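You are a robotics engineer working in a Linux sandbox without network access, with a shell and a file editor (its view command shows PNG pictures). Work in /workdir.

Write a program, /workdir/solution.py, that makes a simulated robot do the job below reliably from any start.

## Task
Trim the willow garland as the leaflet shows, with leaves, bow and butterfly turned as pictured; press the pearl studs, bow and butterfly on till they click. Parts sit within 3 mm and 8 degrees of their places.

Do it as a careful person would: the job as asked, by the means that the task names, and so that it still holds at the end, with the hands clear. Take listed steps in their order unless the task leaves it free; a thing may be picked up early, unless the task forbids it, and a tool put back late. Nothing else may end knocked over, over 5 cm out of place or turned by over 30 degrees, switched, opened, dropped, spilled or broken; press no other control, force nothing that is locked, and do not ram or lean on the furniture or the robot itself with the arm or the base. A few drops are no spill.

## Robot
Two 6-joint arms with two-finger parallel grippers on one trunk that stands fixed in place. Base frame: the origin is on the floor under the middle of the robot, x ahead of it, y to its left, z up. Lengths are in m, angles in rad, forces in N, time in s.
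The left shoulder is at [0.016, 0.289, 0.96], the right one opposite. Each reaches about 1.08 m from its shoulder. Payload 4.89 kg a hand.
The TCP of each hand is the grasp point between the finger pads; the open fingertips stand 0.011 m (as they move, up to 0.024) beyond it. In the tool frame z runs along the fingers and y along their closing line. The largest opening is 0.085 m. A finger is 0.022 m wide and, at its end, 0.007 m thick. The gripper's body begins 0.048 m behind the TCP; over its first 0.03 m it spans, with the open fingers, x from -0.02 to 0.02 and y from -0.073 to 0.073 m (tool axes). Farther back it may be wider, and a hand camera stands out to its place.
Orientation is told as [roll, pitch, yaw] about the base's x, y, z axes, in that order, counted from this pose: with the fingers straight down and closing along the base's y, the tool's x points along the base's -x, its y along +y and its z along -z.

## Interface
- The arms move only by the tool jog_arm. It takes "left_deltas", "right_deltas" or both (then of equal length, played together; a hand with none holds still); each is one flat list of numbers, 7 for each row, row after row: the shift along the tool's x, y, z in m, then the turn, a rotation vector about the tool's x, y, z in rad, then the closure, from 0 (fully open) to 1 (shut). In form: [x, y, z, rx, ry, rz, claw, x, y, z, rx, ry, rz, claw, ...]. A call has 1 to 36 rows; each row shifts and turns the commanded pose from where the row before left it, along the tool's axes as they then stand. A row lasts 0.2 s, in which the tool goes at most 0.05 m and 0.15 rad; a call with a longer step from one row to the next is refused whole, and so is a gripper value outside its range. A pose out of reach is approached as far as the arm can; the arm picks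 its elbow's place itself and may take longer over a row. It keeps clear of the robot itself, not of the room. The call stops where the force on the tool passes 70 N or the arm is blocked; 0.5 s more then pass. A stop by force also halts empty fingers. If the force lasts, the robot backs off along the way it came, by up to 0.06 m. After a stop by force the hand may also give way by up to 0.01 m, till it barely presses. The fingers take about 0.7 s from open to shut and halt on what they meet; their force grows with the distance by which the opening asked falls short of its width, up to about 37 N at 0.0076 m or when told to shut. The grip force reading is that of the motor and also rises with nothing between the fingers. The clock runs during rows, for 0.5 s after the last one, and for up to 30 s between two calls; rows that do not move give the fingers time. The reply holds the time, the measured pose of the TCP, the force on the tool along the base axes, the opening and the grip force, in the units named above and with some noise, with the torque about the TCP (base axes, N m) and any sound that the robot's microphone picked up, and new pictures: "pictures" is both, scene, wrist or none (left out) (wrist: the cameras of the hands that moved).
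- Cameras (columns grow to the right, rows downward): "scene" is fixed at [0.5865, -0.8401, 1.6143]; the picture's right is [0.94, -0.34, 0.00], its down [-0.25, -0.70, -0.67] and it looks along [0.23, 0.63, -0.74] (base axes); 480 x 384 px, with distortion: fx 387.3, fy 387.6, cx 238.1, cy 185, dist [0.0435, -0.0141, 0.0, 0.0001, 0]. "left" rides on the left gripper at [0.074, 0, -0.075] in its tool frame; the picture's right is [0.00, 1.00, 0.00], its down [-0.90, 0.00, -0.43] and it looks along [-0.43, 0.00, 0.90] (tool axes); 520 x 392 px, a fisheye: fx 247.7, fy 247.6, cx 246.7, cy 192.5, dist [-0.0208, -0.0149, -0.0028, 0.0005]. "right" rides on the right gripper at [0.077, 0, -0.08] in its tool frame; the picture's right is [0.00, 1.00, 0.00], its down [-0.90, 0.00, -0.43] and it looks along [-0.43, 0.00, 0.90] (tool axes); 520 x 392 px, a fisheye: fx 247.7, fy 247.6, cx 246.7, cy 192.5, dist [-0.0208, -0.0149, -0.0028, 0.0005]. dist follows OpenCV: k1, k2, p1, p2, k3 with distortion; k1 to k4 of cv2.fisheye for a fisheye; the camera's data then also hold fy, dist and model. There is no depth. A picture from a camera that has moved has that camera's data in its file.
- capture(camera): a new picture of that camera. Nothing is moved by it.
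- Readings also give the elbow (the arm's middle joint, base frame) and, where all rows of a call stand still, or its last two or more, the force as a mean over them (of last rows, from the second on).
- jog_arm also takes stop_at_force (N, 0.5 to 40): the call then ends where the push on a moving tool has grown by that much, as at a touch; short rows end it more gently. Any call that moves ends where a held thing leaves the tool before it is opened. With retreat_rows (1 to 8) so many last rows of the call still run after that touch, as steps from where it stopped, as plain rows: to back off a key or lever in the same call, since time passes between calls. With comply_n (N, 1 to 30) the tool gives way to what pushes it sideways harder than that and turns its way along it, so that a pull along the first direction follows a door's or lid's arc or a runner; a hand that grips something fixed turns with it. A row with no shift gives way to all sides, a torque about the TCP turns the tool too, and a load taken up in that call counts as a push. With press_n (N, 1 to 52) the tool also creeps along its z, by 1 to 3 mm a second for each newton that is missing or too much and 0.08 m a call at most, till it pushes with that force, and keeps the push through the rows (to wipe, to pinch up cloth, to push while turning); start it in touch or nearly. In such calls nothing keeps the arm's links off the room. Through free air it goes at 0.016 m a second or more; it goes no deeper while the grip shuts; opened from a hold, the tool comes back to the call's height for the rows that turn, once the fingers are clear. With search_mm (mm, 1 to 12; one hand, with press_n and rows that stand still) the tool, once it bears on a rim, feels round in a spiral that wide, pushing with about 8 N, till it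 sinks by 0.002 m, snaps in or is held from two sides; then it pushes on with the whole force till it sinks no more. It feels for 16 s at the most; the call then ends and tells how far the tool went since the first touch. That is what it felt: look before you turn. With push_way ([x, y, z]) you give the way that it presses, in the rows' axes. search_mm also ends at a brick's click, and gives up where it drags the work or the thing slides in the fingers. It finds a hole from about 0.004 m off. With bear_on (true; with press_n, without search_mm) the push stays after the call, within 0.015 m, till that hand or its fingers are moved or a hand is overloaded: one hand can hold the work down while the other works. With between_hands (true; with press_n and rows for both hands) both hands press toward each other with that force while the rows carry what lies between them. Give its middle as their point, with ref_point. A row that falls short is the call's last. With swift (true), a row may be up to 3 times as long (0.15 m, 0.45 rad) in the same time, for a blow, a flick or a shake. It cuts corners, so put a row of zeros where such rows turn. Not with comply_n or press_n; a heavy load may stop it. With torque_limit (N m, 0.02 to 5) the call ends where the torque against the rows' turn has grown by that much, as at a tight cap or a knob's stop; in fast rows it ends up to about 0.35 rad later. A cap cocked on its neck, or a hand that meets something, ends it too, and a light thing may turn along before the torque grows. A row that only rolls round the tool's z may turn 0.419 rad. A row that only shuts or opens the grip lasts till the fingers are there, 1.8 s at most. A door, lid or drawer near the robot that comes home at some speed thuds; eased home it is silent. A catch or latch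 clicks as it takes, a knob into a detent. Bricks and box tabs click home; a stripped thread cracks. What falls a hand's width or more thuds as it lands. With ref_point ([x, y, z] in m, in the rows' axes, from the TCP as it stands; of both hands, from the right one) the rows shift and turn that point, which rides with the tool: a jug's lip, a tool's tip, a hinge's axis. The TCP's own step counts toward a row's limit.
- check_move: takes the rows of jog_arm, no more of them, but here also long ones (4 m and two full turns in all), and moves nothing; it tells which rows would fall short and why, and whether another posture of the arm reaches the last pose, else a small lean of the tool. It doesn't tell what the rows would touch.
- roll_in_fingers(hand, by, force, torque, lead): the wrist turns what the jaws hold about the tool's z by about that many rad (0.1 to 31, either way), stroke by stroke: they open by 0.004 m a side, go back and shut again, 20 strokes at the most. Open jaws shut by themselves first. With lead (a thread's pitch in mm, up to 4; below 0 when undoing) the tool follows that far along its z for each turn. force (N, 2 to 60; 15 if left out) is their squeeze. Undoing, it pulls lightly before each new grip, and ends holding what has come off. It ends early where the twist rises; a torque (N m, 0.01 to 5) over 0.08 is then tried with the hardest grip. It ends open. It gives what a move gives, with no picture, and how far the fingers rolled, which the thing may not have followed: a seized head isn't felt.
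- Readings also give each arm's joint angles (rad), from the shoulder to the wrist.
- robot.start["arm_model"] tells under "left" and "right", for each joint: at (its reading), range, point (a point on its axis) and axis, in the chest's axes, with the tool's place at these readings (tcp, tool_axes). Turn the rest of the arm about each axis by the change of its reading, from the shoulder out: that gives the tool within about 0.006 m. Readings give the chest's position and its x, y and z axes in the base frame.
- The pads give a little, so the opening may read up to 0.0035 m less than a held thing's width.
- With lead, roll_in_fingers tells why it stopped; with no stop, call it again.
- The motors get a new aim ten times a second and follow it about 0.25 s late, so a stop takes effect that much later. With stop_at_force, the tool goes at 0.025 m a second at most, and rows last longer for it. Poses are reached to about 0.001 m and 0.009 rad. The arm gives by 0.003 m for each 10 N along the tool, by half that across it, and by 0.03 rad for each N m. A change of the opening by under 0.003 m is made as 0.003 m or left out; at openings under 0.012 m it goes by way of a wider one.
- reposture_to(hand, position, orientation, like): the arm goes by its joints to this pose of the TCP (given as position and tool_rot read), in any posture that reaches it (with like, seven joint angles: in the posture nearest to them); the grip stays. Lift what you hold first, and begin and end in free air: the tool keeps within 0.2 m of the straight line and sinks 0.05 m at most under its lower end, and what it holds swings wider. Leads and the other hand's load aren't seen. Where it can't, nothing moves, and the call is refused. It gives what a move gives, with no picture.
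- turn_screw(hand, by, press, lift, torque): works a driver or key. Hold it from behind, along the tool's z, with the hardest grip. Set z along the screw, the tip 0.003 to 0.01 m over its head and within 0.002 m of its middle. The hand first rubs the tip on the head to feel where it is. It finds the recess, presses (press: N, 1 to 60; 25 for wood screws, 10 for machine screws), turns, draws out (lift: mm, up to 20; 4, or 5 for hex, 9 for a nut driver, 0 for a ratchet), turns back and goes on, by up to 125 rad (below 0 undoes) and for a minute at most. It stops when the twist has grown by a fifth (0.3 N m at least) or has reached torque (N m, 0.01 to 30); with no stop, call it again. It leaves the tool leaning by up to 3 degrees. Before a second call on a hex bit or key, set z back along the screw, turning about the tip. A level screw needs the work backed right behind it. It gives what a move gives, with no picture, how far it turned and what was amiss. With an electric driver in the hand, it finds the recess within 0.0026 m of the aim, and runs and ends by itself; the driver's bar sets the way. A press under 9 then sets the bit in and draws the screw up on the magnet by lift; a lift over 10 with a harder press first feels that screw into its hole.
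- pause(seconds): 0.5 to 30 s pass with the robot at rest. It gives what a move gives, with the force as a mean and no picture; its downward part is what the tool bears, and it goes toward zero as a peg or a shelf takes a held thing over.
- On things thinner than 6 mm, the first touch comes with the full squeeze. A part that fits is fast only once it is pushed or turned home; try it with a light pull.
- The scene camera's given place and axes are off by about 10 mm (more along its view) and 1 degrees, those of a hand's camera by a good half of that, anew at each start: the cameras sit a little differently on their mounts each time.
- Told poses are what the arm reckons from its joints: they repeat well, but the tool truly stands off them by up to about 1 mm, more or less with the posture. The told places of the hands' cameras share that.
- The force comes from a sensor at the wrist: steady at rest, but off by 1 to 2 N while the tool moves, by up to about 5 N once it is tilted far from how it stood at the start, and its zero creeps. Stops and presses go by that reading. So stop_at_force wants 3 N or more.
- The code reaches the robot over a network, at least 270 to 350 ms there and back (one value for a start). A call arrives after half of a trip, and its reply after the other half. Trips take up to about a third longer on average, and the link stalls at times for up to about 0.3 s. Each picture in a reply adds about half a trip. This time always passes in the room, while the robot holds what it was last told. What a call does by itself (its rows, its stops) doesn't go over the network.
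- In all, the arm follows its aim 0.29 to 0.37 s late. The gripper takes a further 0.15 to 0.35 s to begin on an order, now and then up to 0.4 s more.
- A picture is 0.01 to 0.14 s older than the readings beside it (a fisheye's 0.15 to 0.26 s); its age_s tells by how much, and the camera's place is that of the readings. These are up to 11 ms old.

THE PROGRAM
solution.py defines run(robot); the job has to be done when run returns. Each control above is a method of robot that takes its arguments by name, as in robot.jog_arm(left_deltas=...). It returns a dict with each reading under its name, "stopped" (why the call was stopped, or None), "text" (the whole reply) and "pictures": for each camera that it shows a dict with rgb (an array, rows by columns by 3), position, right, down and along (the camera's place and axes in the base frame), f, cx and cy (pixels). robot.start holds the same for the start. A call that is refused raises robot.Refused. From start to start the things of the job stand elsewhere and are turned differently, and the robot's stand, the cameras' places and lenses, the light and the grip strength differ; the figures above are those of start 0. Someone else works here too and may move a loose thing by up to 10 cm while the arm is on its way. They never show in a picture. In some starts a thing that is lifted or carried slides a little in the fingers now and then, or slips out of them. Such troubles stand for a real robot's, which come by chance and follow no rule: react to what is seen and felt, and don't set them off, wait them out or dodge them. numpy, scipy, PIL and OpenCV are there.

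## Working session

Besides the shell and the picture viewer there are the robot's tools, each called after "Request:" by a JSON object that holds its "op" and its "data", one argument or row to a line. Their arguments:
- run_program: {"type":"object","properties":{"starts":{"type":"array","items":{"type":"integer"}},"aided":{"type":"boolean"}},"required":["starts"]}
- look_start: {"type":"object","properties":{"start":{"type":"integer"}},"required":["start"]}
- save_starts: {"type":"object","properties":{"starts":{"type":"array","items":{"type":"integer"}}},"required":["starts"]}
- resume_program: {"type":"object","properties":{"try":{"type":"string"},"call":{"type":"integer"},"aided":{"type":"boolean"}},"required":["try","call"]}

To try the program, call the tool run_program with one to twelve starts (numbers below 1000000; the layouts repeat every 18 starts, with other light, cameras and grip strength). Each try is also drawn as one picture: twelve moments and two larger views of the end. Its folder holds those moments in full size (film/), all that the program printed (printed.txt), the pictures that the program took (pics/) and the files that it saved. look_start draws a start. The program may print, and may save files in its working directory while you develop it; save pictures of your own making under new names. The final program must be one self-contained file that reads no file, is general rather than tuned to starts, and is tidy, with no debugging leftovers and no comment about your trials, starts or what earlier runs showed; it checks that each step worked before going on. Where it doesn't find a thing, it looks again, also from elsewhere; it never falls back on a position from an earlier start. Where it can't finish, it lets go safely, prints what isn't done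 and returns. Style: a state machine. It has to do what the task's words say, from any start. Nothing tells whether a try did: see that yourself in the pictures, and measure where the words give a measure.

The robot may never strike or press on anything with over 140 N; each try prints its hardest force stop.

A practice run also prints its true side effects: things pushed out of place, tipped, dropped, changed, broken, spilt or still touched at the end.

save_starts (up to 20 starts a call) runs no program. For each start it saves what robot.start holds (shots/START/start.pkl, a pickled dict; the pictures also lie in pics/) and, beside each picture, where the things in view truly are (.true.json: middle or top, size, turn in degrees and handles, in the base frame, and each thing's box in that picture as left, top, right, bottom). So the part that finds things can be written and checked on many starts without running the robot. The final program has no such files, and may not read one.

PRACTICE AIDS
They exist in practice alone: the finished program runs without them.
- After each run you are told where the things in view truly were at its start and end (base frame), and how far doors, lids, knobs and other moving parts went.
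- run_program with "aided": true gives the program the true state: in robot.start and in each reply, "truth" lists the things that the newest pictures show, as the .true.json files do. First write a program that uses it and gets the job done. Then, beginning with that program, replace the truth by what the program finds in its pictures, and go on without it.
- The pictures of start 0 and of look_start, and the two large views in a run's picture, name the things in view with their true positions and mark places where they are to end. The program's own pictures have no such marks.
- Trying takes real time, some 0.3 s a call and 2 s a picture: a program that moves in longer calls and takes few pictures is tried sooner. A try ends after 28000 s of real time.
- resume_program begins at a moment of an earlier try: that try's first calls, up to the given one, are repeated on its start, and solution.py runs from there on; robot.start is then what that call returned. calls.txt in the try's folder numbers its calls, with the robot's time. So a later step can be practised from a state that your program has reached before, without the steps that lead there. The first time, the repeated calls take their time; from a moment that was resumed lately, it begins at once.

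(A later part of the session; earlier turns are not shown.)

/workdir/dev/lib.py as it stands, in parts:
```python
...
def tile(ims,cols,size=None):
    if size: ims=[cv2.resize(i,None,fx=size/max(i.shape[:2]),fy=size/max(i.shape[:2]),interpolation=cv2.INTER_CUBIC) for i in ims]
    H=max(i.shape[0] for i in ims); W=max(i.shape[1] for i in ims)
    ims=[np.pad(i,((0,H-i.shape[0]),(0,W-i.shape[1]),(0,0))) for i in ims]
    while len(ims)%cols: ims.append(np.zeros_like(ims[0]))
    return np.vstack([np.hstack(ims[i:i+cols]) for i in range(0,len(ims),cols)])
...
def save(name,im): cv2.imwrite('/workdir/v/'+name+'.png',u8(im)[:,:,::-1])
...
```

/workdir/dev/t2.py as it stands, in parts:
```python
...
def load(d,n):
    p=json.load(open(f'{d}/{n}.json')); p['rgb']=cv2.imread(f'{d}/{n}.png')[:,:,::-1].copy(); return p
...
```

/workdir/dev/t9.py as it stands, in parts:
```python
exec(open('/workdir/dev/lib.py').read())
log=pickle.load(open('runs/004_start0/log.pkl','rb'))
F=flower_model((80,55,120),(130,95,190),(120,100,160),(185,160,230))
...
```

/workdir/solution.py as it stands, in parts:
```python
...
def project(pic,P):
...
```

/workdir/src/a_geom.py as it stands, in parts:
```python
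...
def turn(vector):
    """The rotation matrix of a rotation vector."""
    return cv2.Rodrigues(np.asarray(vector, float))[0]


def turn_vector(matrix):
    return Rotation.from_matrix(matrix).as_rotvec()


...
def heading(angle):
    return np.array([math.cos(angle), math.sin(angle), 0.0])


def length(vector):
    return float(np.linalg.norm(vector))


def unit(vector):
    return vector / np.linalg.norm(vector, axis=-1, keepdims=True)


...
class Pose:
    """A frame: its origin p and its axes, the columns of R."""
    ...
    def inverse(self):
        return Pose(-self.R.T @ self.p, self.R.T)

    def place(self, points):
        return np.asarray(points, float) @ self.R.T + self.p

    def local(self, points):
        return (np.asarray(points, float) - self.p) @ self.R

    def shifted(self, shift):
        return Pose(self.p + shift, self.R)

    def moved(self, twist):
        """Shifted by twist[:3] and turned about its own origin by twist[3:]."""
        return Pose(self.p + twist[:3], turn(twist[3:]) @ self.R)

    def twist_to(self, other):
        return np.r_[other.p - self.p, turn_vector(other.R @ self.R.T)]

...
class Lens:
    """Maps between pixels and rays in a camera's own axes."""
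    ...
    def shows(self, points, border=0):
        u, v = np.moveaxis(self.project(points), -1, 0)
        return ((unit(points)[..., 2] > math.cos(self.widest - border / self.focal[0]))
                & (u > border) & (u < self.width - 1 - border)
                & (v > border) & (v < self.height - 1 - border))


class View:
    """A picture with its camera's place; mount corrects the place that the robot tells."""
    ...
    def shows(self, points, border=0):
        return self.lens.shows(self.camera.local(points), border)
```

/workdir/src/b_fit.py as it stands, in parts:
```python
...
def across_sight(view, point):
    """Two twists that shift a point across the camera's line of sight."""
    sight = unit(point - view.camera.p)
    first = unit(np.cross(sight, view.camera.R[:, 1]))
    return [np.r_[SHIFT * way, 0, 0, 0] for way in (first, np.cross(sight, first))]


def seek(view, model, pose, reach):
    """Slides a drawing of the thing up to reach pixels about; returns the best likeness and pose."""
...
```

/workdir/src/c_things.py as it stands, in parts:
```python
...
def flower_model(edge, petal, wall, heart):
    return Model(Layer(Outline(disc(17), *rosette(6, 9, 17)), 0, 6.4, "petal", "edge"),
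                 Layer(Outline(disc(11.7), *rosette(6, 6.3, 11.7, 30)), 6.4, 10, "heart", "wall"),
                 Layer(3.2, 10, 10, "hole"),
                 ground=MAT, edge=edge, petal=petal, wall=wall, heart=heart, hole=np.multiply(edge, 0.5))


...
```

View /workdir/v/a.png

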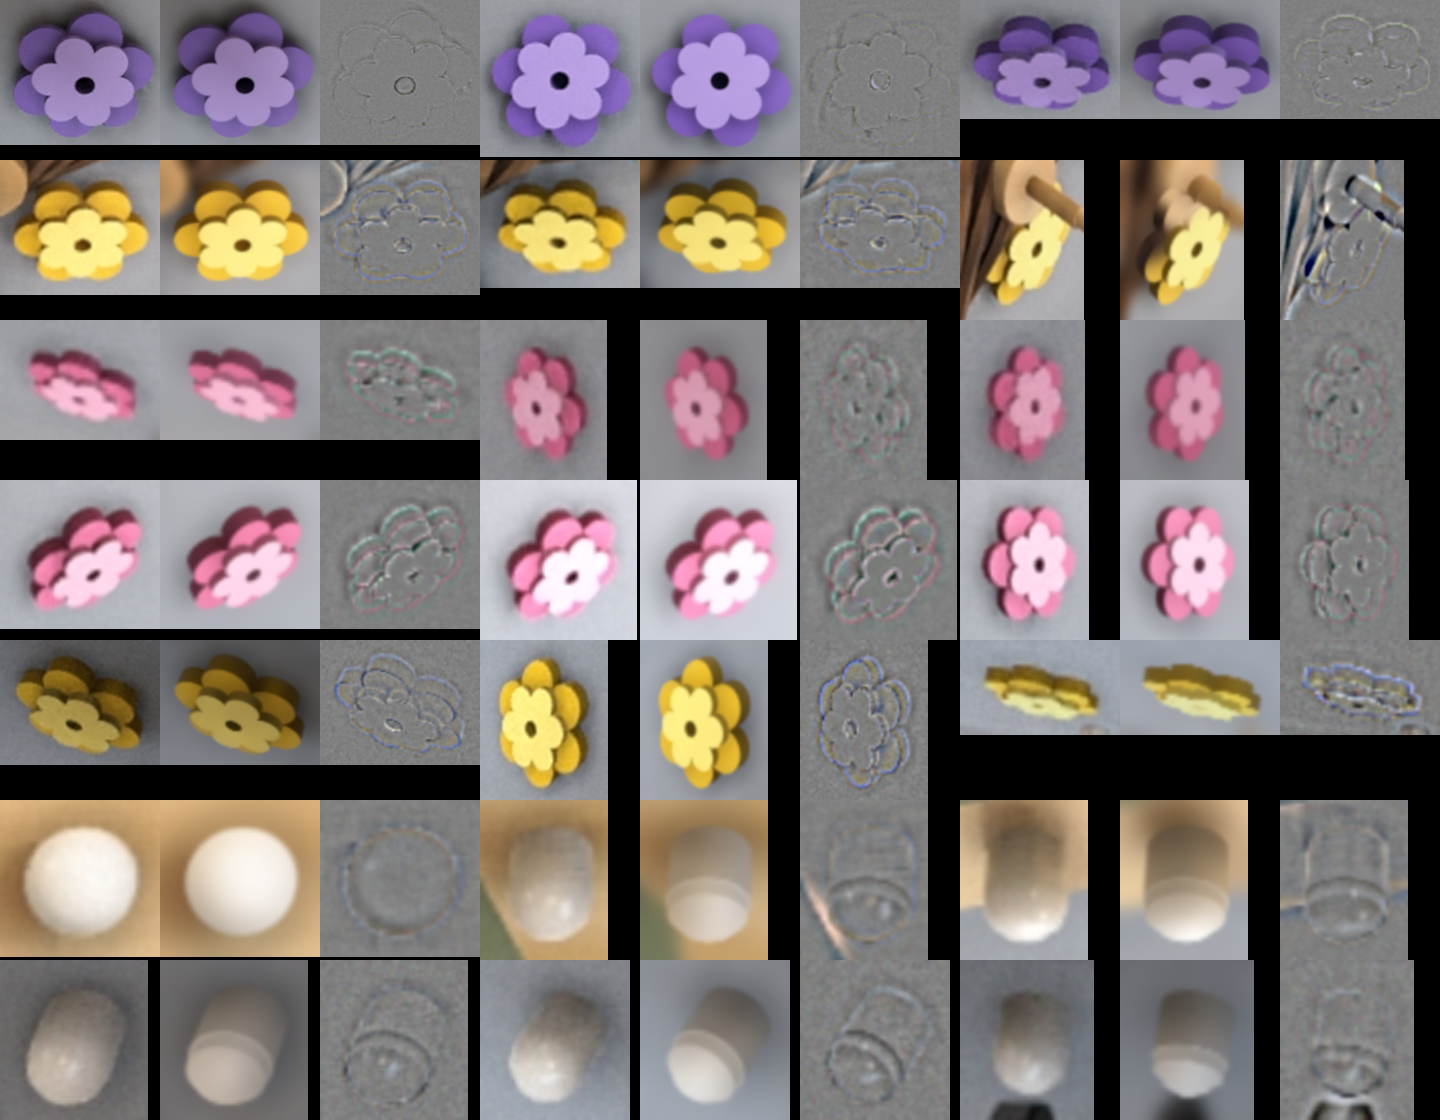

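```bash
cd /workdir; cat > src/d_arm.py <<'E'


# ---------------------------------------------------------------- the arms

FULLY_OPEN = 0.085


def finger_reach(opening):
    """How far the fingertips stand beyond the TCP."""
    return MM * float(np.interp(opening / MM, [0, 20, 40, 60, 85], [23.8, 24, 22.6, 18.7, 10.9]))


def finger_boxes(opening):
    """Pads, their backs and the linkage, each as its eight corners in the tool frame."""
    half, tip = opening / 2 / MM, finger_reach(opening) / MM
    sizes = ((11, 0, 7, 0, 37.5), (7.5, 7, 14, 6, 37.5), (13.5, -half, 40, 37, 75))
    return [MM * np.array([[x, side * (half + y), tip - z] for x in (-wide, wide) for y in (inner, outer)
                           for z in (near, far)])
            for wide, inner, outer, near, far in sizes for side in (1, -1)]


def attitude(yaw, tilt=0.0):
    """Tool axes: at yaw 0 the camera is on the robot's side; tilt swings the fingertips away from it."""
    return turn(UP * yaw) @ turn([0.0, -tilt, 0.0]) @ FINGERS_DOWN


class Arm:
    """One arm with its hand camera; aim is the pose that it was last told to take."""

    def __init__(self, robot, name):
        self.robot, self.name = robot, name
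        self.note(robot.start)
        self.aim = self.tool
        self.asked = FULLY_OPEN
        picture = robot.start["pictures"][name]
        self.lens = Lens(picture)
        self.bracket = self.tool.inverse() @ View(picture, self.lens).told
        self.mount = Pose.flat([0, 0, 0])

    def note(self, reply):
        angles = reply[self.name + "_tool_rot"]
        self.tool = Pose(np.array(reply[self.name + "_position"], float),
                         Rotation.from_euler("xyz", angles).as_matrix() @ FINGERS_DOWN)
        self.opening = reply[self.name + "_gripper_width"]
        self.force = np.array(reply.get(self.name + "_mean force", reply[self.name + "_ft_force"]), float)
        self.reply = reply

    def rows(self, goals, step):
        rows, here = [], self.aim
        for goal in goals:
            twist = here.twist_to(goal)
            count = max(1, math.ceil(max(length(twist[:3]) / step, length(twist[3:]) / 0.14)))
            for _ in range(count):
                there = here.moved(twist / count)
                change = here.inverse() @ there
                rows.append([*change.p, *turn_vector(change.R)])
                here = there
        return rows

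    def play(self, rows, **options):
        claw = 1.0 - self.asked / FULLY_OPEN
        flat = [float(number) for row in rows for number in (*row, claw)]
        self.note(self.robot.jog_arm(**{self.name + "_deltas": flat}, **options))
        for row in rows:
            self.aim = self.aim @ Pose(np.array(row[:3]), turn(row[3:]))
        arrived = not self.reply["stopped"] and length(self.aim.p - self.tool.p) < 3 * MM
        if not arrived or "press_n" in options:
            self.aim = self.tool
        return arrived

    def move(self, *goals, step=0.04, still=0, **options):
        """Goes through the goals, then stands still for some rows; tells whether it got there."""
        rows = self.rows(goals, step) + [[0.0] * 6] * still
        while len(rows) > 36:
            if not self.play(rows[:30]):
                return False
            rows = rows[30:]
        return self.play(rows, **options)

    def grip(self, opening):
        self.asked = min(max(opening, 0.0), FULLY_OPEN)
        self.move(still=2)

    def look(self, *goals, step=0.04):
        """Goes through the goals and returns the hand camera's view from the last."""
        self.move(*goals, step=step, still=3, pictures="wrist")
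        view = View(self.reply["pictures"][self.name], self.lens, self.mount)
        view.tool = self.aim = view.told @ self.bracket.inverse()
        mask = np.zeros(view.hidden.shape, np.uint8)
        for box in finger_boxes(self.opening):
            corners = view.project(view.tool.place(box)).astype(np.float32)
            cv2.fillConvexPoly(mask, np.round(cv2.convexHull(corners)).astype(np.int32), 1)
        view.hidden = view.hidden | (cv2.dilate(mask, np.ones((5, 5), np.uint8)) > 0)
        return view
E
cat > dev/x.py <<'E'
import pickle
np.set_printoptions(precision=2,suppress=True,linewidth=170)
LOG=[]
def keep(tag,v):
    LOG.append((tag,dict(rgb=v.rgb.astype(np.uint8),told=(v.told.p,v.told.R),hidden=v.hidden,tool=(v.tool.p,v.tool.R)))); pickle.dump(LOG,open('log.pkl','wb'))
def mount0(hand):
    x=pickle.load(open(f'/workdir/dev/mount0_{hand}.pkl','rb')); return Pose(x[:3],turn(x[3:6]))
FLOWER=flower_model((70,50,100),(121,92,177),(95,75,130),(183,158,226))
RING=Pose.flat([0.7932,-0.0955,0.774],math.radians(12.95))
def seat(k,r=0.1048): return RING@Pose.flat(r*heading(k*math.pi/4),k*math.pi/4)
def snd(a): return [l for l in a.reply['text'].split('\n') if not l.startswith(('left','right','chest','time'))]
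def toolat(p,yaw,w,h,tilt=0): R=attitude(yaw,tilt); return Pose(np.array(p)+UP*h-R[:,2]*finger_reach(w),R)
def up(P,d): return P.shifted(UP*d)
def show(P): return '%s yaw %.1f lean %.1f'%(P.p*1000,math.degrees(P.yaw),math.degrees(P.lean))
def pick(a,name,model,pose,w,h,rel):
    yawof=lambda P: (P.yaw+rel) if rel is not None else 0.
    a.asked=FULLY_OPEN
    g=toolat(pose.p,yawof(pose),w,h)
    v=a.look(Pose(np.r_[a.aim.p[:2],0.88],a.aim.R),Pose(np.r_[g.p[:2],0.88],g.R),up(g,0.04)); keep(name+' hover',v)
    l,s=seek(v,model,pose,30); f,pt=fit([v],model,s,AXES[[0,1,5]] if rel is not None else AXES[[0,1]])
    print(name,'like %.2f'%l,show(f),'noise %.0f'%pt[0].noise)
    g=toolat(f.p,yawof(f),w,h)
    a.asked=w+0.012
    a.move(up(g,0.025),still=2)
    ok=a.move(g,stop_at_force=5); v=a.look(); keep(name+' down',v); tool=v.tool
    print(' down',ok,(tool.p-g.p)*1000,a.force,a.reply['stopped'])
    a.grip(0); v=a.look(); keep(name+' shut',v)
    print(' shut w %.1f'%(a.opening*1000),a.reply[a.name+'_gripper_force'],(v.tool.p-g.p)*1000,a.force)
    held=v.tool.inverse()@f
    f2,pt=fit([v],model,f,AXES[[0,1,5]] if rel is not None else AXES[[0,1]]); print('  moved by',f.twist_to(f2)*1000, 'held',held.p*1000)
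    held=v.tool.inverse()@f2
    v=a.look(up(a.aim,0.04)); keep(name+' lifted',v)
    for tw in ([0,1,5],[0,1,2,3,4,5]):
        if rel is None: tw=[t for t in tw if t!=5]
        f3,pt=fit([v],model,v.tool@held,AXES[tw]); print('  lifted',(v.tool@held).twist_to(f3)*1000,'w %.1f'%(a.opening*1000))
    return held
def over(a,name,model,held,k,yaw,smodel,tw):
    S=seat(k); R=attitude(yaw)
    g=Pose(S.p-R@held.p,R)
    back=-heading(yaw)*0.03
    v=a.look(Pose(np.r_[a.aim.p[:2],0.87],a.aim.R),Pose(np.r_[g.p[:2]-back[:2],0.87],g.R),up(g,0.045).shifted(-back)); keep(name+' seat',v)
    f,pt=fit([v],smodel,S,AXES[[0,1]]); print(' seat',k,(f.p-S.p)*1000)
    h,pt=fit([v],model,v.tool@held,AXES[tw]); print(' held change',(v.tool@held).twist_to(h)*1000)
    held=v.tool.inverse()@h
    return Pose(f.p-R@held.p,R),held
def probe(a,g,z0,z1,offs,force=4):
    for dx,dy in offs:
        o=g.R@np.array([dx,dy,0])*MM
        a.move(up(g,z0+0.006).shifted(o),up(g,z0).shifted(o),step=0.02)
        ok=a.move(up(g,z1).shifted(o),stop_at_force=force,still=0)
        print('  off',dx,dy,'-> at',g.local(a.tool.p)*[1000,1000,-1000],'F',a.force,'ok' if ok else 'stop',snd(a))
        a.move(up(a.aim,g.p[2]+z0+0.003-a.aim.p[2]),step=0.01)
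E
cat > dev/e4.py <<'E'
def run(robot):
    a=Arm(robot,'right'); a.mount=mount0('right')
    offs=[(0,0),(0.7,0),(-0.7,0),(0,0.7),(0,-0.7),(1.4,0),(-1.4,0),(0,1.4),(0,-1.4),(2.2,0),(-2.2,0)]
    held=pick(a,'leaf',LEAF_MODEL,Pose.flat([0.738,-0.478,0.74],math.radians(-58)),0.021,0.0015,0)
    g,held=over(a,'leaf',LEAF_MODEL,held,5,RING.yaw+math.pi/4,PEG,[0,1,5])
    v=a.look(up(g,0.04),up(g,0.033)); keep('leaf above',v)
    probe(a,g,0.033,0.005,offs)
    v=a.look(); keep('leaf after',v); h,pt=fit([v],LEAF_MODEL,v.tool@held,AXES); print(' held change',(v.tool@held).twist_to(h)*1000)
    a.move(up(g,0.039),up(g,0.033)); a.move(up(g,-0.003),stop_at_force=4); print('put',g.local(a.tool.p)*1000,a.reply['stopped'])
    a.grip(0.03); v=a.look(up(a.aim,0.05)); keep('leaf put',v); h,pt=fit([v],LEAF_MODEL,seat(5),AXES); print(' on seat',seat(5).twist_to(h)*1000)
    held=pick(a,'flower',FLOWER,Pose.flat([0.847,-0.43,0.74],math.radians(16)),0.047,0.0015,0)
    g,held=over(a,'flower',FLOWER,held,5,RING.yaw+math.pi/4,PEG,[0,1,5])
    v=a.look(up(g,0.04),up(g,0.033)); keep('flower above',v)
    probe(a,g,0.033,0.014,offs)
    v=a.look(); keep('flower after',v); h,pt=fit([v],FLOWER,v.tool@held,AXES); print(' held change',(v.tool@held).twist_to(h)*1000)
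    a.move(up(g,0.039),up(g,0.033)); a.move(up(g,0.005),stop_at_force=4); print('put',g.local(a.tool.p)*1000,a.reply['stopped'])
    a.grip(0.056); v=a.look(up(a.aim,0.05)); keep('flower put',v); h,pt=fit([v],FLOWER,up(seat(5),0.0108),AXES); print(' on seat',seat(5).twist_to(h)*1000)
    held=pick(a,'pearl',PEARL_MODEL,Pose.flat([0.785,-0.564,0.74]),0.015,0.003,None)
    g,held=over(a,'pearl',PEARL_MODEL,held,5,RING.yaw+math.pi/4,PEG,[0,1])
    g=Pose(seat(5).p-g.R@held.p,g.R)
    v=a.look(up(g,0.04),up(g,0.033)); keep('pearl above',v)
    probe(a,g,0.033,0.018,offs,3)
    v=a.look(); keep('pearl after',v)
    a.move(up(g,0.039),up(g,0.033)); a.move(up(g,0.018),stop_at_force=3)
    for n in (4,8,12,16,20,25,30):
        a.move(still=6,press_n=n); print('press',n,g.local(a.tool.p)*1000,a.force,a.reply['stopped'],snd(a))
    print(a.reply['text'])
    a.move(up(a.aim,0.005)); a.grip(0.03); v=a.look(up(a.aim,0.05)); keep('pearl put',v)
E
cat src/*.py dev/x.py dev/e4.py > solution.py; python -c "import solution"
```

```text
(no output)
```

Request:
{"op": "run_program", "data": {
  "starts": [0]
}}

```text
start 0: the program ran to its end; ended at 277 s after 149 calls; force stops 0; side effects: none; picture: runs/005_start0/film.png
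truly, at the start (base frame, m): willow ring middle [0.794, -0.095, 0.772], turned -77.0 degrees; leaf pair middle [0.618, 0.02, 0.745], turned 44.0 degrees; leaf pair middle [0.585, 0.12, 0.745], turned 104.0 degrees; leaf pair middle [0.712, -0.31, 0.745], turned -56.0 degrees; leaf pair middle [0.738, -0.478, 0.745], turned -58.0 degrees; lace frill middle [0.666, 0.257, 0.745], turned -70.0 degrees; lace frill middle [0.955, -0.534, 0.745], turned 158.0 degrees; pink wooden flower middle [0.694, 0.079, 0.745], turned -66.0 degrees; pink wooden flower middle [0.957, -0.293, 0.745], turned 172.0 degrees; yellow wooden flower middle [0.772, -0.139, 0.745], turned -70.0 degrees; yellow wooden flower middle [0.817, 0.12, 0.745], turned 4.0 degrees; purple wooden flower middle [0.847, -0.43, 0.745], turned -43.0 degrees; purple wooden flower middle [0.829, 0.296, 0.745], turned -104.0 degrees; pearl stud middle [0.858, 0.164, 0.749], turned 45.0 degrees; pearl stud middle [1.008, -0.257, 0.749], turned 34.0 degrees; pearl stud middle [0.785, -0.564, 0.749], turned -147.0 degrees
truly, at the end (base frame, m): willow ring middle [0.801, -0.099, 0.772], turned -81.0 degrees; leaf pair middle [0.618, 0.02, 0.745], turned 44.0 degrees; leaf pair middle [0.585, 0.12, 0.745], turned 104.0 degrees; leaf pair middle [0.712, -0.31, 0.745], turned -56.0 degrees; leaf pair middle [0.739, -0.183, 0.779], turned 54.0 degrees; lace frill middle [0.666, 0.257, 0.745], turned -70.0 degrees; lace frill middle [0.955, -0.534, 0.745], turned 158.0 degrees; pink wooden flower middle [0.694, 0.079, 0.745], turned -66.0 degrees; pink wooden flower middle [0.957, -0.293, 0.745], turned 172.0 degrees; yellow wooden flower middle [0.772, -0.139, 0.745], turned -70.0 degrees; yellow wooden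 flower middle [0.817, 0.12, 0.745], turned 4.0 degrees; purple wooden flower middle [0.739, -0.183, 0.79], turned -6.0 degrees; purple wooden flower middle [0.829, 0.296, 0.745], turned -104.0 degrees; pearl stud middle [0.858, 0.164, 0.749], turned 45.0 degrees; pearl stud middle [1.008, -0.257, 0.749], turned 34.0 degrees; pearl stud middle [0.739, -0.183, 0.804], turned -101.0 degrees
now lies on the row's line, as far along as the tool got"]
  off -1.4 0 -> at [-1.71 -0.14 20.99] F [ 0.4 -0.1  1. ] stop ["stopped in row 1 (right hand): the force on the tool changed by as much as was asked; the commanded pose now lies on the row's line, as far along as the tool got"]
  off 0 1.4 -> at [ 0.29  0.97 20.79] F [0.7 0.4 0.7] stop ["stopped in row 1 (right hand): the force on the tool changed by as much as was asked; the commanded pose now lies on the row's line, as far along as the tool got"]
  off 0 -1.4 -> at [ 0.21 -1.23 20.99] F [0.4 0.2 1.3] stop ["stopped in row 1 (right hand): the force on the tool changed by as much as was asked; the commanded pose now lies on the row's line, as far along as the tool got"]
  off 2.2 0 -> at [ 1.83  0.24 20.69] F [ 0.3 -0.5  0.9] stop ["stopped in row 1 (right hand): the force on the tool changed by as much as was asked; the commanded pose now lies on the row's line, as far along as the tool got"]
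  off -2.2 0 -> at [-1.72  0.22 20.59] F [0.7 0.  0.6] stop ["stopped in row 1 (right hand): the force on the tool changed by as much as was asked; the commanded pose now lies on the row's line, as far along as the tool got"]
press 4 [  0.02  -0.4  -20.69] [ 0.04 -0.25  2.3 ] None []
press 8 [  0.02  -0.4  -20.69] [-0.7  -0.46  5.4 ] None []
press 12 [  0.02  -0.4  -20.69] [-1.99 -0.82  9.83] None []
press 16 [  0.02  -0.4  -20.69] [-3.18 -1.19 14.01] None []
press 20 [ -0.03  -0.48 -20.69] [-4.22 -1.42 17.57] None []
press 25 [ -0.16  -0.88 -19.59] [-5.48 -1.61 22.14] None []
press 30 [ -0.58  -0.61 -18.39] [-6.79 -1.64 26.75] None []
time: 269.9
left_position: [0.5475, 0.1163, 1.0224]
left_tool_rot: [0.0, 0.0, 0.0]
left_ft_force: [-0.3, 0.8, -0.4]
left_mean force: [-0.17, 0.67, -0.55]
left_wrist_torque: [-0.15, -0.06, -0.01]
left_gripper_width: 0.0852
left_gripper_force: 0.0
left_joint angles: [0.321, 0.199, 0.0, 1.663, 1.862, 1.571, 0.321]
left_elbow: [0.138, 0.387, 1.3771]
right_position: [0.7384, -0.1834, 0.8189]
right_tool_rot: [-0.005, -0.009, 1.009]
right_ft_force: [-7.0, -1.7, 27.7]
right_mean force: [-6.79, -1.64, 26.75]
right_wrist_torque: [-0.07, 0.23, 0.02]
right_gripper_width: 0.0144
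right_gripper_force: 36.6
right_joint angles: [0.147, 0.719, 0.0, 1.449, 2.176, 1.567, -0.862]
right_elbow: [0.3361, -0.3721, 1.2799]
right joints allow a turn about the tool's z of: [3.84, -2.094]
chest position: [-0.0006, 0.0001, 0.96]
chest axes: [[1.0, 0.0, 0.0009], [0.0, 1.0, -0.0001], [-0.0009, 0.0001, 1.0]]
```

```bash
cd /workdir; sed -e 's/\["stopped in row.*//' runs/005_start0/printed.txt | head -90; cat > dev/showlog.py <<'E'
exec(open('/workdir/dev/lib.py').read())
log=pickle.load(open(sys.argv[1]+'/log.pkl','rb'))
ims=[]
for tag,d in log:
    im=d['rgb'].copy(); e=cv2.morphologyEx(d['hidden'].astype(np.uint8),cv2.MORPH_GRADIENT,np.ones((2,2)))>0
    im[e]=(im[e]*0.6+np.array([100,0,0])).astype(np.uint8)
    im=cv2.resize(im[150:350,110:370],None,fx=1.2,fy=1.2,interpolation=cv2.INTER_CUBIC); cv2.putText(im,tag,(3,14),0,0.5,(255,255,0),1); ims.append(im)
save('a',tile(ims,int(sys.argv[2])))
E
python dev/showlog.py runs/005_start0 5
```

```text
leaf like 0.91 [ 737.54 -478.9   740.  ] yaw -58.4 lean 0.0 noise 45
 down True [ 0.44 -0.15 -0.  ] [ 0.2  -0.01  0.05] None
 shut w 20.8 36.4 [ 0.44 -0.16  0.01] [ 0.19 -0.04  0.05]
  moved by [ 0.12 -0.22  0.    0.    0.    2.98] held [ 0.41 -0.33 25.43]
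  lifted [ 0.02  0.    0.   -0.    0.    0.63] w 20.4
  lifted [  0.14   0.25   0.09  20.53 -20.45   6.97] w 20.4
 seat 5 [ 0.1  -0.52  0.  ]
 held change [ 0.13 -0.05  0.    0.    0.   -4.19]
  off 0 0 -> at [-0.42 -1.45  5.27] F [ 0.4  0.1 -0.5] ok []
  off 0.7 0 -> at [-0.07 -1.08  5.57] F [ 0.  -0.5 -0.2] ok []
  off -0.7 0 -> at [-0.63 -0.85  5.57] F [ 0.6 -0.7 -0.3] ok []
  off 0 0.7 -> at [-0.51 -0.45  5.57] F [ 0.5 -0.1 -0.4] ok []
  off 0 -0.7 -> at [-0.23 -1.33 21.07] F [ 0.7 -0.2  0.5] stop 
  off 1.4 0 -> at [ 1.26 -0.26 20.97] F [ 0.1 -0.1  0.7] stop 
  off -1.4 0 -> at [-1.4  -0.37 28.07] F [ 0.2 -0.5 -0.8] stop 
  off 0 1.4 -> at [ 0.18  1.59 21.17] F [ 0.4 -0.2  0.5] stop 
  off 0 -1.4 -> at [-0.25 -0.61 20.97] F [0.2 0.  0.7] stop 
  off 2.2 0 -> at [ 2.42 -0.87 28.97] F [1.  0.3 0.2] stop 
  off -2.2 0 -> at [-1.8   0.12 28.57] F [-0.3 -0.6  0.5] stop 
 held change [  0.01  -0.16   0.19  -4.81 -10.31  -2.18]
put [ -0.45  -0.37 -20.17] stopped in row 1 (right hand): the force on the tool changed by as much as was asked; the commanded pose now lies on the row's line, as far along as the tool got
 on seat [-0.52 -0.19  0.22 -8.52 17.84 -1.3 ]
flower like 0.86 [ 845.86 -430.79  740.  ] yaw 16.2 lean 0.0 noise 40
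 down True [-0.06  0.37  0.86] [ 0.51  0.24 -0.66] None
 shut w 47.2 36.8 [-0.06  0.38  0.76] [ 0.52  0.28 -0.59]
  moved by [ 0.08 -0.04  0.    0.    0.   -7.54] held [ 0.1  -0.49 23.49]
  lifted [-0.01 -0.03  0.    0.    0.   -2.06] w 47.2
  lifted [ 0.55  0.11 -0.63  5.61 -3.65  0.11] w 47.2
 seat 5 [0.41 1.08 0.  ]
 held change [ 0.03  0.06  0.   -0.    0.    2.91]
  off 0 0 -> at [-0.06 -0.89 28.81] F [-0.2 -1.3  0.6] stop 
  off 0.7 0 -> at [-0.11 -0.03 21.11] F [0.4 0.1 1.3] stop 
  off -0.7 0 -> at [-0.84  0.31 29.31] F [0.3 0.3 1.1] stop 
  off 0 0.7 -> at [ 0.26  0.56 21.11] F [0.4 0.1 1.6] stop 
  off 0 -0.7 -> at [ 0.23 -0.24 20.41] F [ 0.7 -0.4 -0.3] stop 
  off 1.4 0 -> at [ 1.13 -0.69 14.71] F [ 0.8 -0.1 -0.1] ok []
  off -1.4 0 -> at [-1.8   0.09 29.11] F [0.9 0.2 1. ] stop 
  off 0 1.4 -> at [ 0.35  0.51 20.91] F [0.5 0.7 1. ] stop 
  off 0 -1.4 -> at [ 0.24 -0.6  20.71] F [-0.4 -0.1  0.6] stop 
  off 2.2 0 -> at [ 2.15 -0.38 20.91] F [0.5 0.3 1.2] stop 
  off -2.2 0 -> at [-2.44  0.02 29.11] F [0.6 0.4 0.9] stop 
 held change [ 0.11  0.21 -0.2  -2.1   4.92  6.4 ]
put [  0.14  -0.77 -10.71] stopped in row 1 (right hand): the force on the tool changed by as much as was asked; the commanded pose now lies on the row's line, as far along as the tool got
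 on seat [ 0.18  0.32 10.82 -0.74 -5.32  5.01]
pearl like 0.76 [ 784.08 -564.78  740.  ] yaw 0.0 lean 0.0 noise 50
 down True [ 0.55  0.08 -0.33] [0.32 0.02 0.49] None
 shut w 14.8 37.1 [ 0.55  0.09 -0.43] [0.37 0.03 0.54]
  moved by [-0.82  3.02  0.    0.    0.    0.  ] held [ 0.62 -0.08 26.52]
  lifted [-0.1   1.63  0.    0.    0.    0.  ] w 14.8
  lifted [   0.8     0.35    4.4  -437.18 -494.4    -0.  ] w 14.8
 seat 5 [-1.37 -3.11  0.  ]
 held change [ 3.27 -1.09  0.    0.    0.    0.  ]
  off 0 0 -> at [-0.58 -0.61 28.59] F [0.4 0.1 1.2] stop 
  off 0.7 0 -> at [ 0.65  0.04 22.19] F [0.9 0.6 1.2] stop 
  off -0.7 0 -> at [-0.27 -0.1  22.39] F [0.4 0.3 1.4] stop 
  off 0 0.7 -> at [ 0.66  0.62 27.19] F [ 1.1  0.6 -1.6] stop ['heard: snap', "stopped in row 1 (right hand): the force on the tool changed by as much as was asked; the commanded pose now lies on the row's line, as far along as the tool got"]
  off 0 -0.7 -> at [-0.42 -0.36 20.89] F [ 0.3 -0.1  0.6] stop 
  off 1.4 0 -> at [ 1.25  0.25 20.99] F [0.2 0.  0.8] stop 
  off -1.4 0 -> at [-1.71 -0.14 20.99] F [ 0.4 -0.1  1. ] stop 
  off 0 1.4 -> at [ 0.29  0.97 20.79] F [0.7 0.4 0.7] stop 
  off 0 -1.4 -> at [ 0.21 -1.23 20.99] F [0.4 0.2 1.3] stop 
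  off 2.2 0 -> at [ 1.83  0.24 20.69] F [ 0.3 -0.5  0.9] stop 
  off -2.2 0 -> at [-1.72  0.22 20.59] F [0.7 0.  0.6] stop 
press 4 [  0.02  -0.4  -20.69] [ 0.04 -0.25  2.3 ] None []
press 8 [  0.02  -0.4  -20.69] [-0.7  -0.46  5.4 ] None []
press 12 [  0.02  -0.4  -20.69] [-1.99 -0.82  9.83] None []
press 16 [  0.02  -0.4  -20.69] [-3.18 -1.19 14.01] None []
press 20 [ -0.03  -0.48 -20.69] [-4.22 -1.42 17.57] None []
press 25 [ -0.16  -0.88 -19.59] [-5.48 -1.61 22.14] None []
press 30 [ -0.58  -0.61 -18.39] [-6.79 -1.64 26.75] None []
time: 269.9
left_position: [0.5475, 0.1163, 1.0224]
left_tool_rot: [0.0, 0.0, 0.0]
left_ft_force: [-0.3, 0.8, -0.4]
left_mean force: [-0.17, 0.67, -0.55]
left_wrist_torque: [-0.15, -0.06, -0.01]
left_gripper_width: 0.0852
left_gripper_force: 0.0
left_joint angles: [0.321, 0.199, 0.0, 1.663, 1.862, 1.571, 0.321]
left_elbow: [0.138, 0.387, 1.3771]
right_position: [0.7384, -0.1834, 0.8189]
right_tool_rot: [-0.005, -0.009, 1.009]
right_ft_force: [-7.0, -1.7, 27.7]
right_mean force: [-6.79, -1.64, 26.75]
right_wrist_torque: [-0.07, 0.23, 0.02]
right_gripper_width: 0.0144
right_gripper_force: 36.6
right_joint angles: [0.147, 0.719, 0.0, 1.449, 2.176, 1.567, -0.862]
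right_elbow: [0.3361, -0.3721, 1.2799]
right joints allow a turn about the tool's z of: [3.84, -2.094]
```

View /workdir/v/a.png

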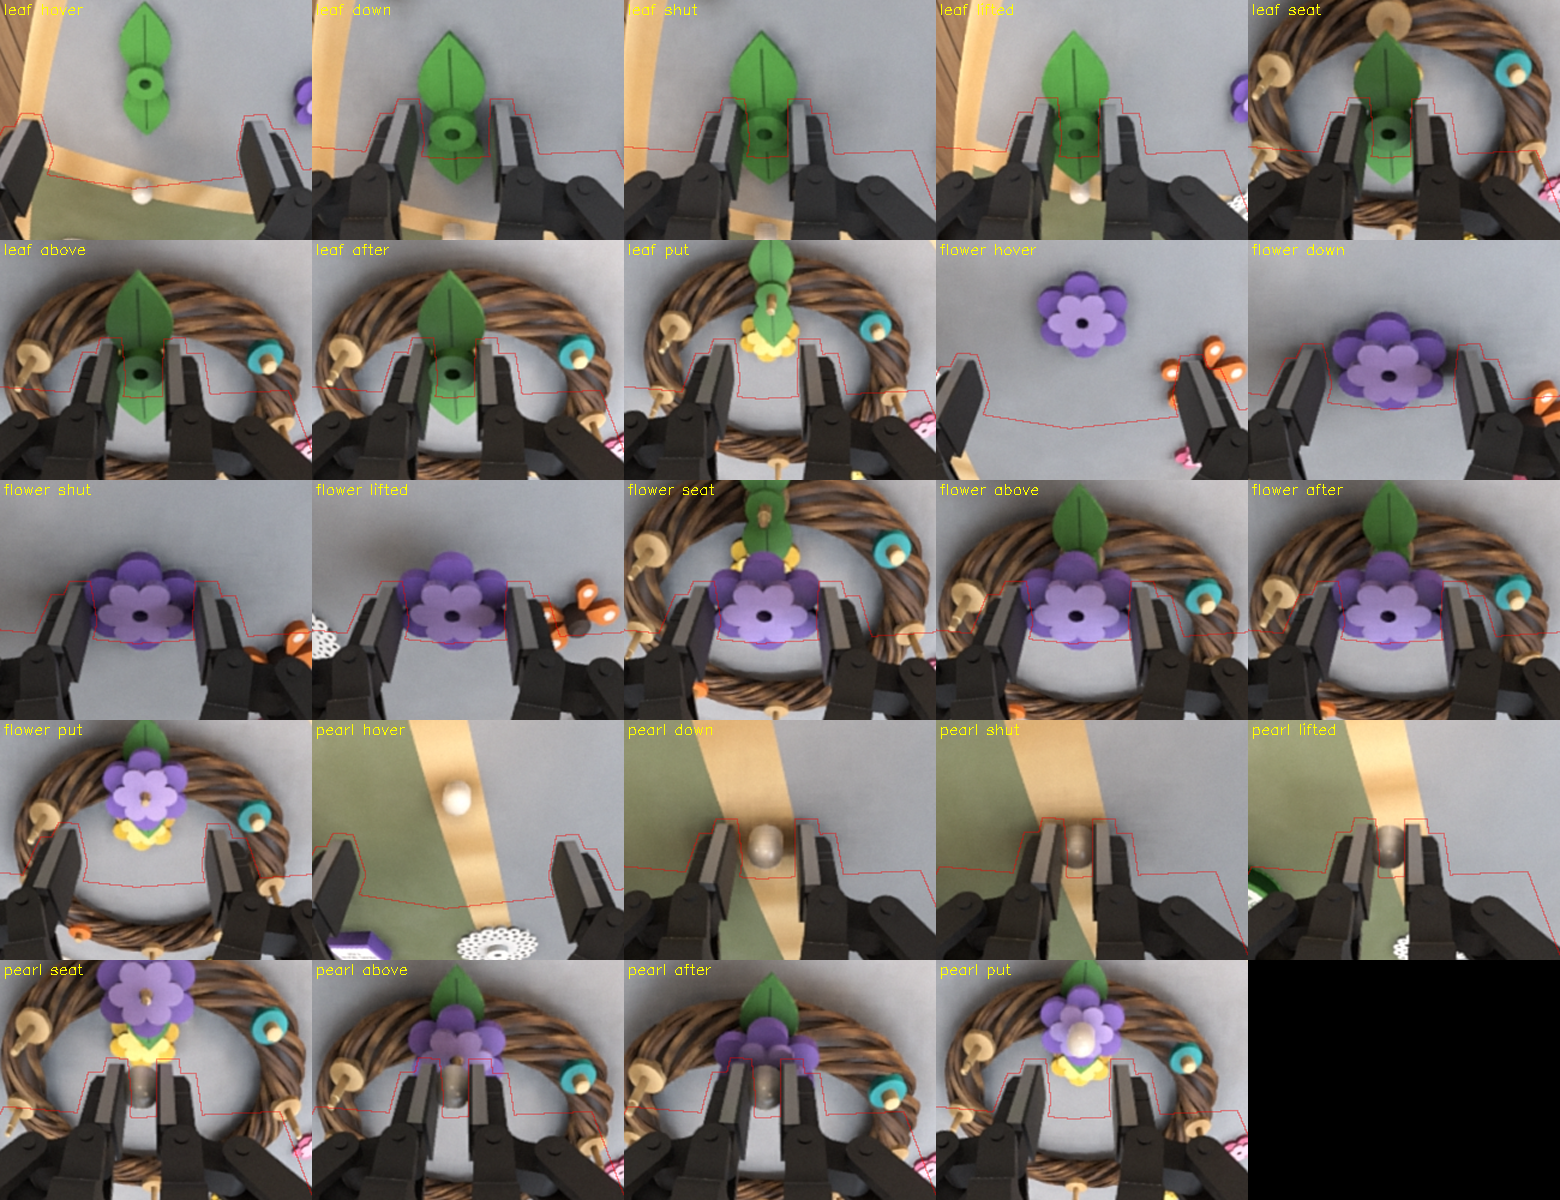

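```bash
cd /workdir; python - <<'E'
import re
s=open('src/d_arm.py').read()
s=s.replace('''    def grip(self, opening):''','''    def feel(self, goal, force=4.0):
        """Goes straight to the goal, or till it touches something; tells whether the way was free."""
        start = self.aim
        if self.move(goal, stop_at_force=force):
            return True
        way = unit(goal.p - start.p)
        self.aim = Pose(start.p + way * (way @ (self.tool.p - start.p)), goal.R)
        return False

    def grip(self, opening):''')
open('src/d_arm.py','w').write(s)
E
cat >> dev/x.py <<'E'
def ringfit(v,skip=()):
    global RING
    obs=[]
    for k in range(8):
        S=seat(k); m={0:ORANGE_SEAT,4:TEAL_SEAT}.get(k,PEG)
        if k in skip or not v.shows(S.p,15): continue
        u=np.round(v.project(S.p)).astype(int)
        if v.hidden[u[1]-8:u[1]+8,u[0]-8:u[0]+8].any(): continue
        l,s=seek(v,m,S,12); f,_=fit([v],m,s,across_sight(v,s.p)); obs.append((k,v.project(f.p)))
    R0=RING
    def res(x):
        global RING
        RING=R0.moved(np.array([x[0],x[1],0,0,0,x[2]])); return np.concatenate([v.project(seat(k).p)-u for k,u in obs])
    s=least_squares(res,np.zeros(3),loss='cauchy',f_scale=0.5,x_scale=0.001); e=res(s.x); print(' ring',[k for k,_ in obs],s.x*1000,'res',np.abs(e).max().round(2))
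def over2(a,name,model,held,k,yaw,tw,skip=()):
    R=attitude(yaw); g=Pose(seat(k).p-R@held.p,R); fw=heading(yaw)*0.055
    v=a.look(Pose(np.r_[a.aim.p[:2],0.87],a.aim.R),Pose(np.r_[g.p[:2]+fw[:2],0.87],g.R),up(g,0.05).shifted(fw)); keep(name+' seat',v)
    ringfit(v,skip)
    if tw:
        h,pt=fit([v],model,v.tool@held,AXES[tw]); print(' held change',(v.tool@held).twist_to(h)*1000); held=v.tool.inverse()@h
    g=Pose(seat(k).p-R@held.p,R)
    v=a.look(up(g,0.042),up(g,0.036)); print(' above err',g.local(v.tool.p)*1000)
    return g,held
def st(a,g,tag,t0=[0]):
    t=a.reply['time']; print('   ',tag,g.local(a.tool.p)*[1000,1000,-1000],'F',a.force,'dt %.1f'%(t-t0[0]),[s[:200] for s in snd(a) if "row's line" not in s]); t0[0]=t
E
cat > dev/e5.py <<'E'
def run(robot):
    a=Arm(robot,'right'); a.mount=mount0('right')
    held=pick(a,'leaf',LEAF_MODEL,Pose.flat([0.712,-0.31,0.74],math.radians(-56)),0.020,0.0055,0.9)
    yaw=RING.yaw-math.pi/4+0.9
    tests=[((0,0),'none'),((0.7,0),'press8'),((0,0.7),'press15'),((-0.7,0),'comply'),((0,-0.7),'search'),((0.7,0.3),'firm'),((2,0),'search'),((0,-2.5),'search'),((-3,1),'search')]
    for (dx,dy),how in tests:
        g,held=over2(a,'leaf',LEAF_MODEL,held,7,yaw,[0,1,5])
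        o=g.R@np.array([dx,dy,0])*MM; print('  test',dx,dy,how)
        a.move(up(g,0.032).shifted(o)); a.feel(up(g,0.004).shifted(o)); st(a,g,'feel')
        if g.local(a.tool.p)[2]<-0.01:
            if how=='press8': a.move(still=15,press_n=8)
            if how=='press15': a.move(still=15,press_n=15)
            if how=='comply': a.move(still=15,press_n=8,comply_n=1)
            if how=='search': a.move(still=5,press_n=8,search_mm=4)
            if how=='firm': a.feel(up(g,0.004).shifted(o),15)
            st(a,g,how)
        a.move(up(a.aim,g.p[2]+0.04-a.aim.p[2]),step=0.006)
        v=a.look(); h,pt=fit([v],LEAF_MODEL,v.tool@held,AXES); print('    held 6',(v.tool@held).twist_to(h)*1000)
    g,held=over2(a,'leaf',LEAF_MODEL,held,7,yaw,[0,1,5])
    a.move(still=5,press_n=8,search_mm=4); st(a,g,'search from air')
    a.grip(0.03); v=a.look(up(a.aim,0.05)); keep('leaf put',v); h,pt=fit([v],LEAF_MODEL,seat(7),AXES); print(' on seat',seat(7).twist_to(h)*1000)
    held=pick(a,'frill',FRILL_MODEL,Pose.flat([0.955,-0.534,0.74],math.radians(158-160)),0.020,0.0047,0)
    g,held=over2(a,'frill',FRILL_MODEL,held,6,0.2,[0,1,5],skip=(7,))
    a.move(still=5,press_n=8,search_mm=4); st(a,g,'search from air')
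    a.move(still=5,press_n=8,search_mm=4); st(a,g,'again')
    a.grip(0.03); v=a.look(up(a.aim,0.05)); keep('frill put',v)
    held=pick(a,'flower',FLOWER,Pose.flat([0.847,-0.43,0.74],math.radians(16)),0.047,0.0015,0)
    g,held=over2(a,'flower',FLOWER,held,6,0.2,[0,1,5],skip=(6,7))
    a.move(still=5,press_n=8,search_mm=4); st(a,g,'search from air')
    a.move(still=5,press_n=8,search_mm=4); st(a,g,'again')
    a.grip(0.056); v=a.look(up(a.aim,0.05)); keep('flower put',v)
    held=pick(a,'pearl',PEARL_MODEL,Pose.flat([0.785,-0.564,0.74]),0.015,0.003,None); held=Pose(np.array([0.0006,0,held.p[2]]),held.R)
    g,held=over2(a,'pearl',PEARL_MODEL,held,6,0.2,None,skip=(6,7))
    for n in (4,4,6,8,10,12,14,17,20,24):
        a.move(still=8,press_n=n); st(a,g,'press %d'%n)
        if 'heard' in a.reply['text']: print(a.reply.keys()); break
    a.grip(0.03); v=a.look(up(a.aim,0.05)); keep('pearl put',v)
    held=pick(a,'fly',BUTTERFLY_MODEL,Pose.flat([0.8666,-0.3475,0.74],math.radians(49.3)),0.016,0.009,-0.3)
    g,held=over2(a,'fly',BUTTERFLY_MODEL,held,0,RING.yaw-0.3,[0,1,5],skip=(6,7))
    a.move(up(g,0.014))
    for n in (4,4,6,8,10,12,14,17,20,24,28,32):
        a.move(still=8,press_n=n); st(a,g,'press %d'%n)
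        if 'heard' in a.reply['text']: break
    a.grip(0.03); v=a.look(up(a.aim,0.05)); keep('fly put',v);  h,pt=fit([v],BUTTERFLY_MODEL,seat(0),AXES); print(' on seat',seat(0).twist_to(h)*1000)
E
sed -i 's/fw=heading(yaw)\*0.055/fw=heading(yaw)*0.055 if k else np.array([0,-0.06,0])/' dev/x.py
cat src/*.py dev/x.py dev/e5.py > solution.py; python -c "import solution"
```

```text
(no output)
```

Request:
{"op": "run_program", "data": {
  "starts": [0]
}}

```text
start 0: the program ran to its end; ended at 431 s after 140 calls; force stops 0; side effects: none; picture: runs/006_start0/film.png
truly, at the start (base frame, m): willow ring middle [0.794, -0.095, 0.772], turned -77.0 degrees; leaf pair middle [0.618, 0.02, 0.745], turned 44.0 degrees; leaf pair middle [0.585, 0.12, 0.745], turned 104.0 degrees; leaf pair middle [0.712, -0.31, 0.745], turned -56.0 degrees; leaf pair middle [0.738, -0.478, 0.745], turned -58.0 degrees; lace frill middle [0.666, 0.257, 0.745], turned -70.0 degrees; lace frill middle [0.955, -0.534, 0.745], turned 158.0 degrees; pink wooden flower middle [0.694, 0.079, 0.745], turned -66.0 degrees; pink wooden flower middle [0.957, -0.293, 0.745], turned 172.0 degrees; yellow wooden flower middle [0.772, -0.139, 0.745], turned -70.0 degrees; yellow wooden flower middle [0.817, 0.12, 0.745], turned 4.0 degrees; purple wooden flower middle [0.847, -0.43, 0.745], turned -43.0 degrees; purple wooden flower middle [0.829, 0.296, 0.745], turned -104.0 degrees; pearl stud middle [0.858, 0.164, 0.749], turned 45.0 degrees; pearl stud middle [1.008, -0.257, 0.749], turned 34.0 degrees; pearl stud middle [0.785, -0.564, 0.749], turned -147.0 degrees
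truly, at the end (base frame, m): willow ring middle [0.801, -0.094, 0.772], turned -84.0 degrees; leaf pair middle [0.618, 0.02, 0.745], turned 44.0 degrees; leaf pair middle [0.585, 0.12, 0.745], turned 104.0 degrees; leaf pair middle [0.883, -0.159, 0.779], turned -51.0 degrees; leaf pair middle [0.738, -0.478, 0.745], turned -58.0 degrees; lace frill middle [0.666, 0.257, 0.745], turned -70.0 degrees; lace frill middle [0.813, -0.198, 0.781], turned 171.0 degrees; pink wooden flower middle [0.694, 0.079, 0.745], turned -66.0 degrees; pink wooden flower middle [0.957, -0.293, 0.745], turned 172.0 degrees; yellow wooden flower middle [0.772, -0.139, 0.745], turned -70.0 degrees; yellow wooden flower middle [0.817, 0.12, 0.745], turned 4.0 degrees; purple wooden flower middle [0.828, -0.229, 0.781], turned -40.0 degrees; purple wooden flower middle [0.829, 0.296, 0.745], turned -104.0 degrees; pearl stud middle [0.858, 0.164, 0.749], turned 45.0 degrees; pearl stud middle [1.008, -0.257, 0.749], turned 34.0 degrees; pearl stud middle [0.726, -0.634, 0.749], turned -139.0 degrees
ht tool went since the first touch: [0.0001, -0.0002, 0.0]']
    again [-0.66 -0.78 29.16] F [ 0.84 -0.36  7.69] dt 17.2 ['the right tool went since the first touch: [0.0001, -0.0003, -0.0001]']
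pearl like 0.45 [ 794.75 -555.56  740.  ] yaw 0.0 lean 0.0 noise 12
 down True [0.62 0.18 0.21] [ 0.69 -0.34 -0.54] None
 shut w 0.0 28.0 [0.62 0.19 0.21] [ 0.64 -0.32 -0.52]
  moved by [-4.25  0.02  0.    0.    0.    0.  ] held [ 0.71 -0.04 27.15]
  lifted [-6.93  3.22  0.    0.    0.    0.  ] w 0.0
  lifted [  -6.05    2.13   -2.75 -160.32  233.6    -0.  ] w 0.0
 ring [0, 1, 2, 3, 5] [  2.05   9.02 -65.98] res 0.27
 above err [  0.14  -0.08 -36.42]
    press 4 [ 0.11 -0.21 25.86] F [ 0.15 -0.14  1.76] dt 30.8 []
    press 4 [ 0.11 -0.21 25.86] F [-0.66 -0.14  4.28] dt 2.7 []
    press 6 [ 0.11 -0.21 25.86] F [-1.22 -0.32  6.02] dt 2.6 []
    press 8 [ 0.02 -0.23 25.86] F [-1.65 -0.42  7.71] dt 2.7 []
    press 10 [ 0.02 -0.23 25.86] F [-2.25 -0.58  9.69] dt 2.6 []
    press 12 [ 0.02 -0.23 25.76] F [-2.95 -0.74 11.91] dt 2.8 []
    press 14 [ 0.02 -0.23 25.76] F [-3.58 -0.91 14.05] dt 2.7 []
    press 17 [ 0.02 -0.23 25.76] F [-4.37 -1.04 16.78] dt 2.6 []
    press 20 [-0.08 -0.25 25.76] F [-5.11 -1.26 19.38] dt 2.7 []
    press 24 [-0.08 -0.25 25.66] F [-6.28 -1.54 23.28] dt 2.6 []
fly like 0.86 [ 866.24 -347.69  740.  ] yaw 49.2 lean 0.0 noise 92
 down True [-0.15  0.23  0.02] [ 1.18  0.02 -0.48] None
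 shut w 15.6 36.7 [-0.14  0.23  0.03] [ 1.16  0.02 -0.42]
  moved by [-0.3  -0.31  0.    0.    0.   -3.77] held [ 0.08 -0.38 32.99]
  lifted [0.02 0.09 0.   0.   0.   1.14] w 15.6
  lifted [  1.16   0.85  -1.1   27.28 -34.61   7.72] w 15.6
 ring [0, 1, 2] [-0.    0.05 -1.47] res 0.11
 held change [-0.01  0.02  0.   -0.    0.   -0.43]
 above err [ -0.08   0.23 -35.12]
    press 4 [ 0.12 -0.08  1.41] F [ 0.75 -0.09  0.53] dt 31.4 []
    press 4 [0.14 0.02 1.41] F [ 0.27 -0.46  3.85] dt 2.7 []
    press 6 [-0.06  0.06  1.31] F [-0.12 -0.57  5.46] dt 2.6 []
    press 8 [-0.04  0.16  1.31] F [-0.71 -0.83  7.77] dt 2.7 []
    press 10 [-0.02  0.25  1.21] F [-1.2  -1.06  9.68] dt 2.6 []
    press 12 [-0.1   0.37  1.21] F [-1.73 -1.17 11.65] dt 2.7 []
    press 14 [-0.1   0.37  1.11] F [-2.36 -1.48 13.46] dt 2.7 []
    press 17 [-0.24  0.7   0.51] F [-3.16 -1.92 16.03] dt 2.6 []
    press 20 [-0.34  0.72  0.31] F [-3.8  -1.83 19.25] dt 2.7 []
    press 24 [-0.12  0.78 -0.79] F [-4.78 -1.91 22.96] dt 2.6 ['heard: snap']
 on seat [  1.72   0.55   0.03  -0.9  -14.69 -23.21]
```

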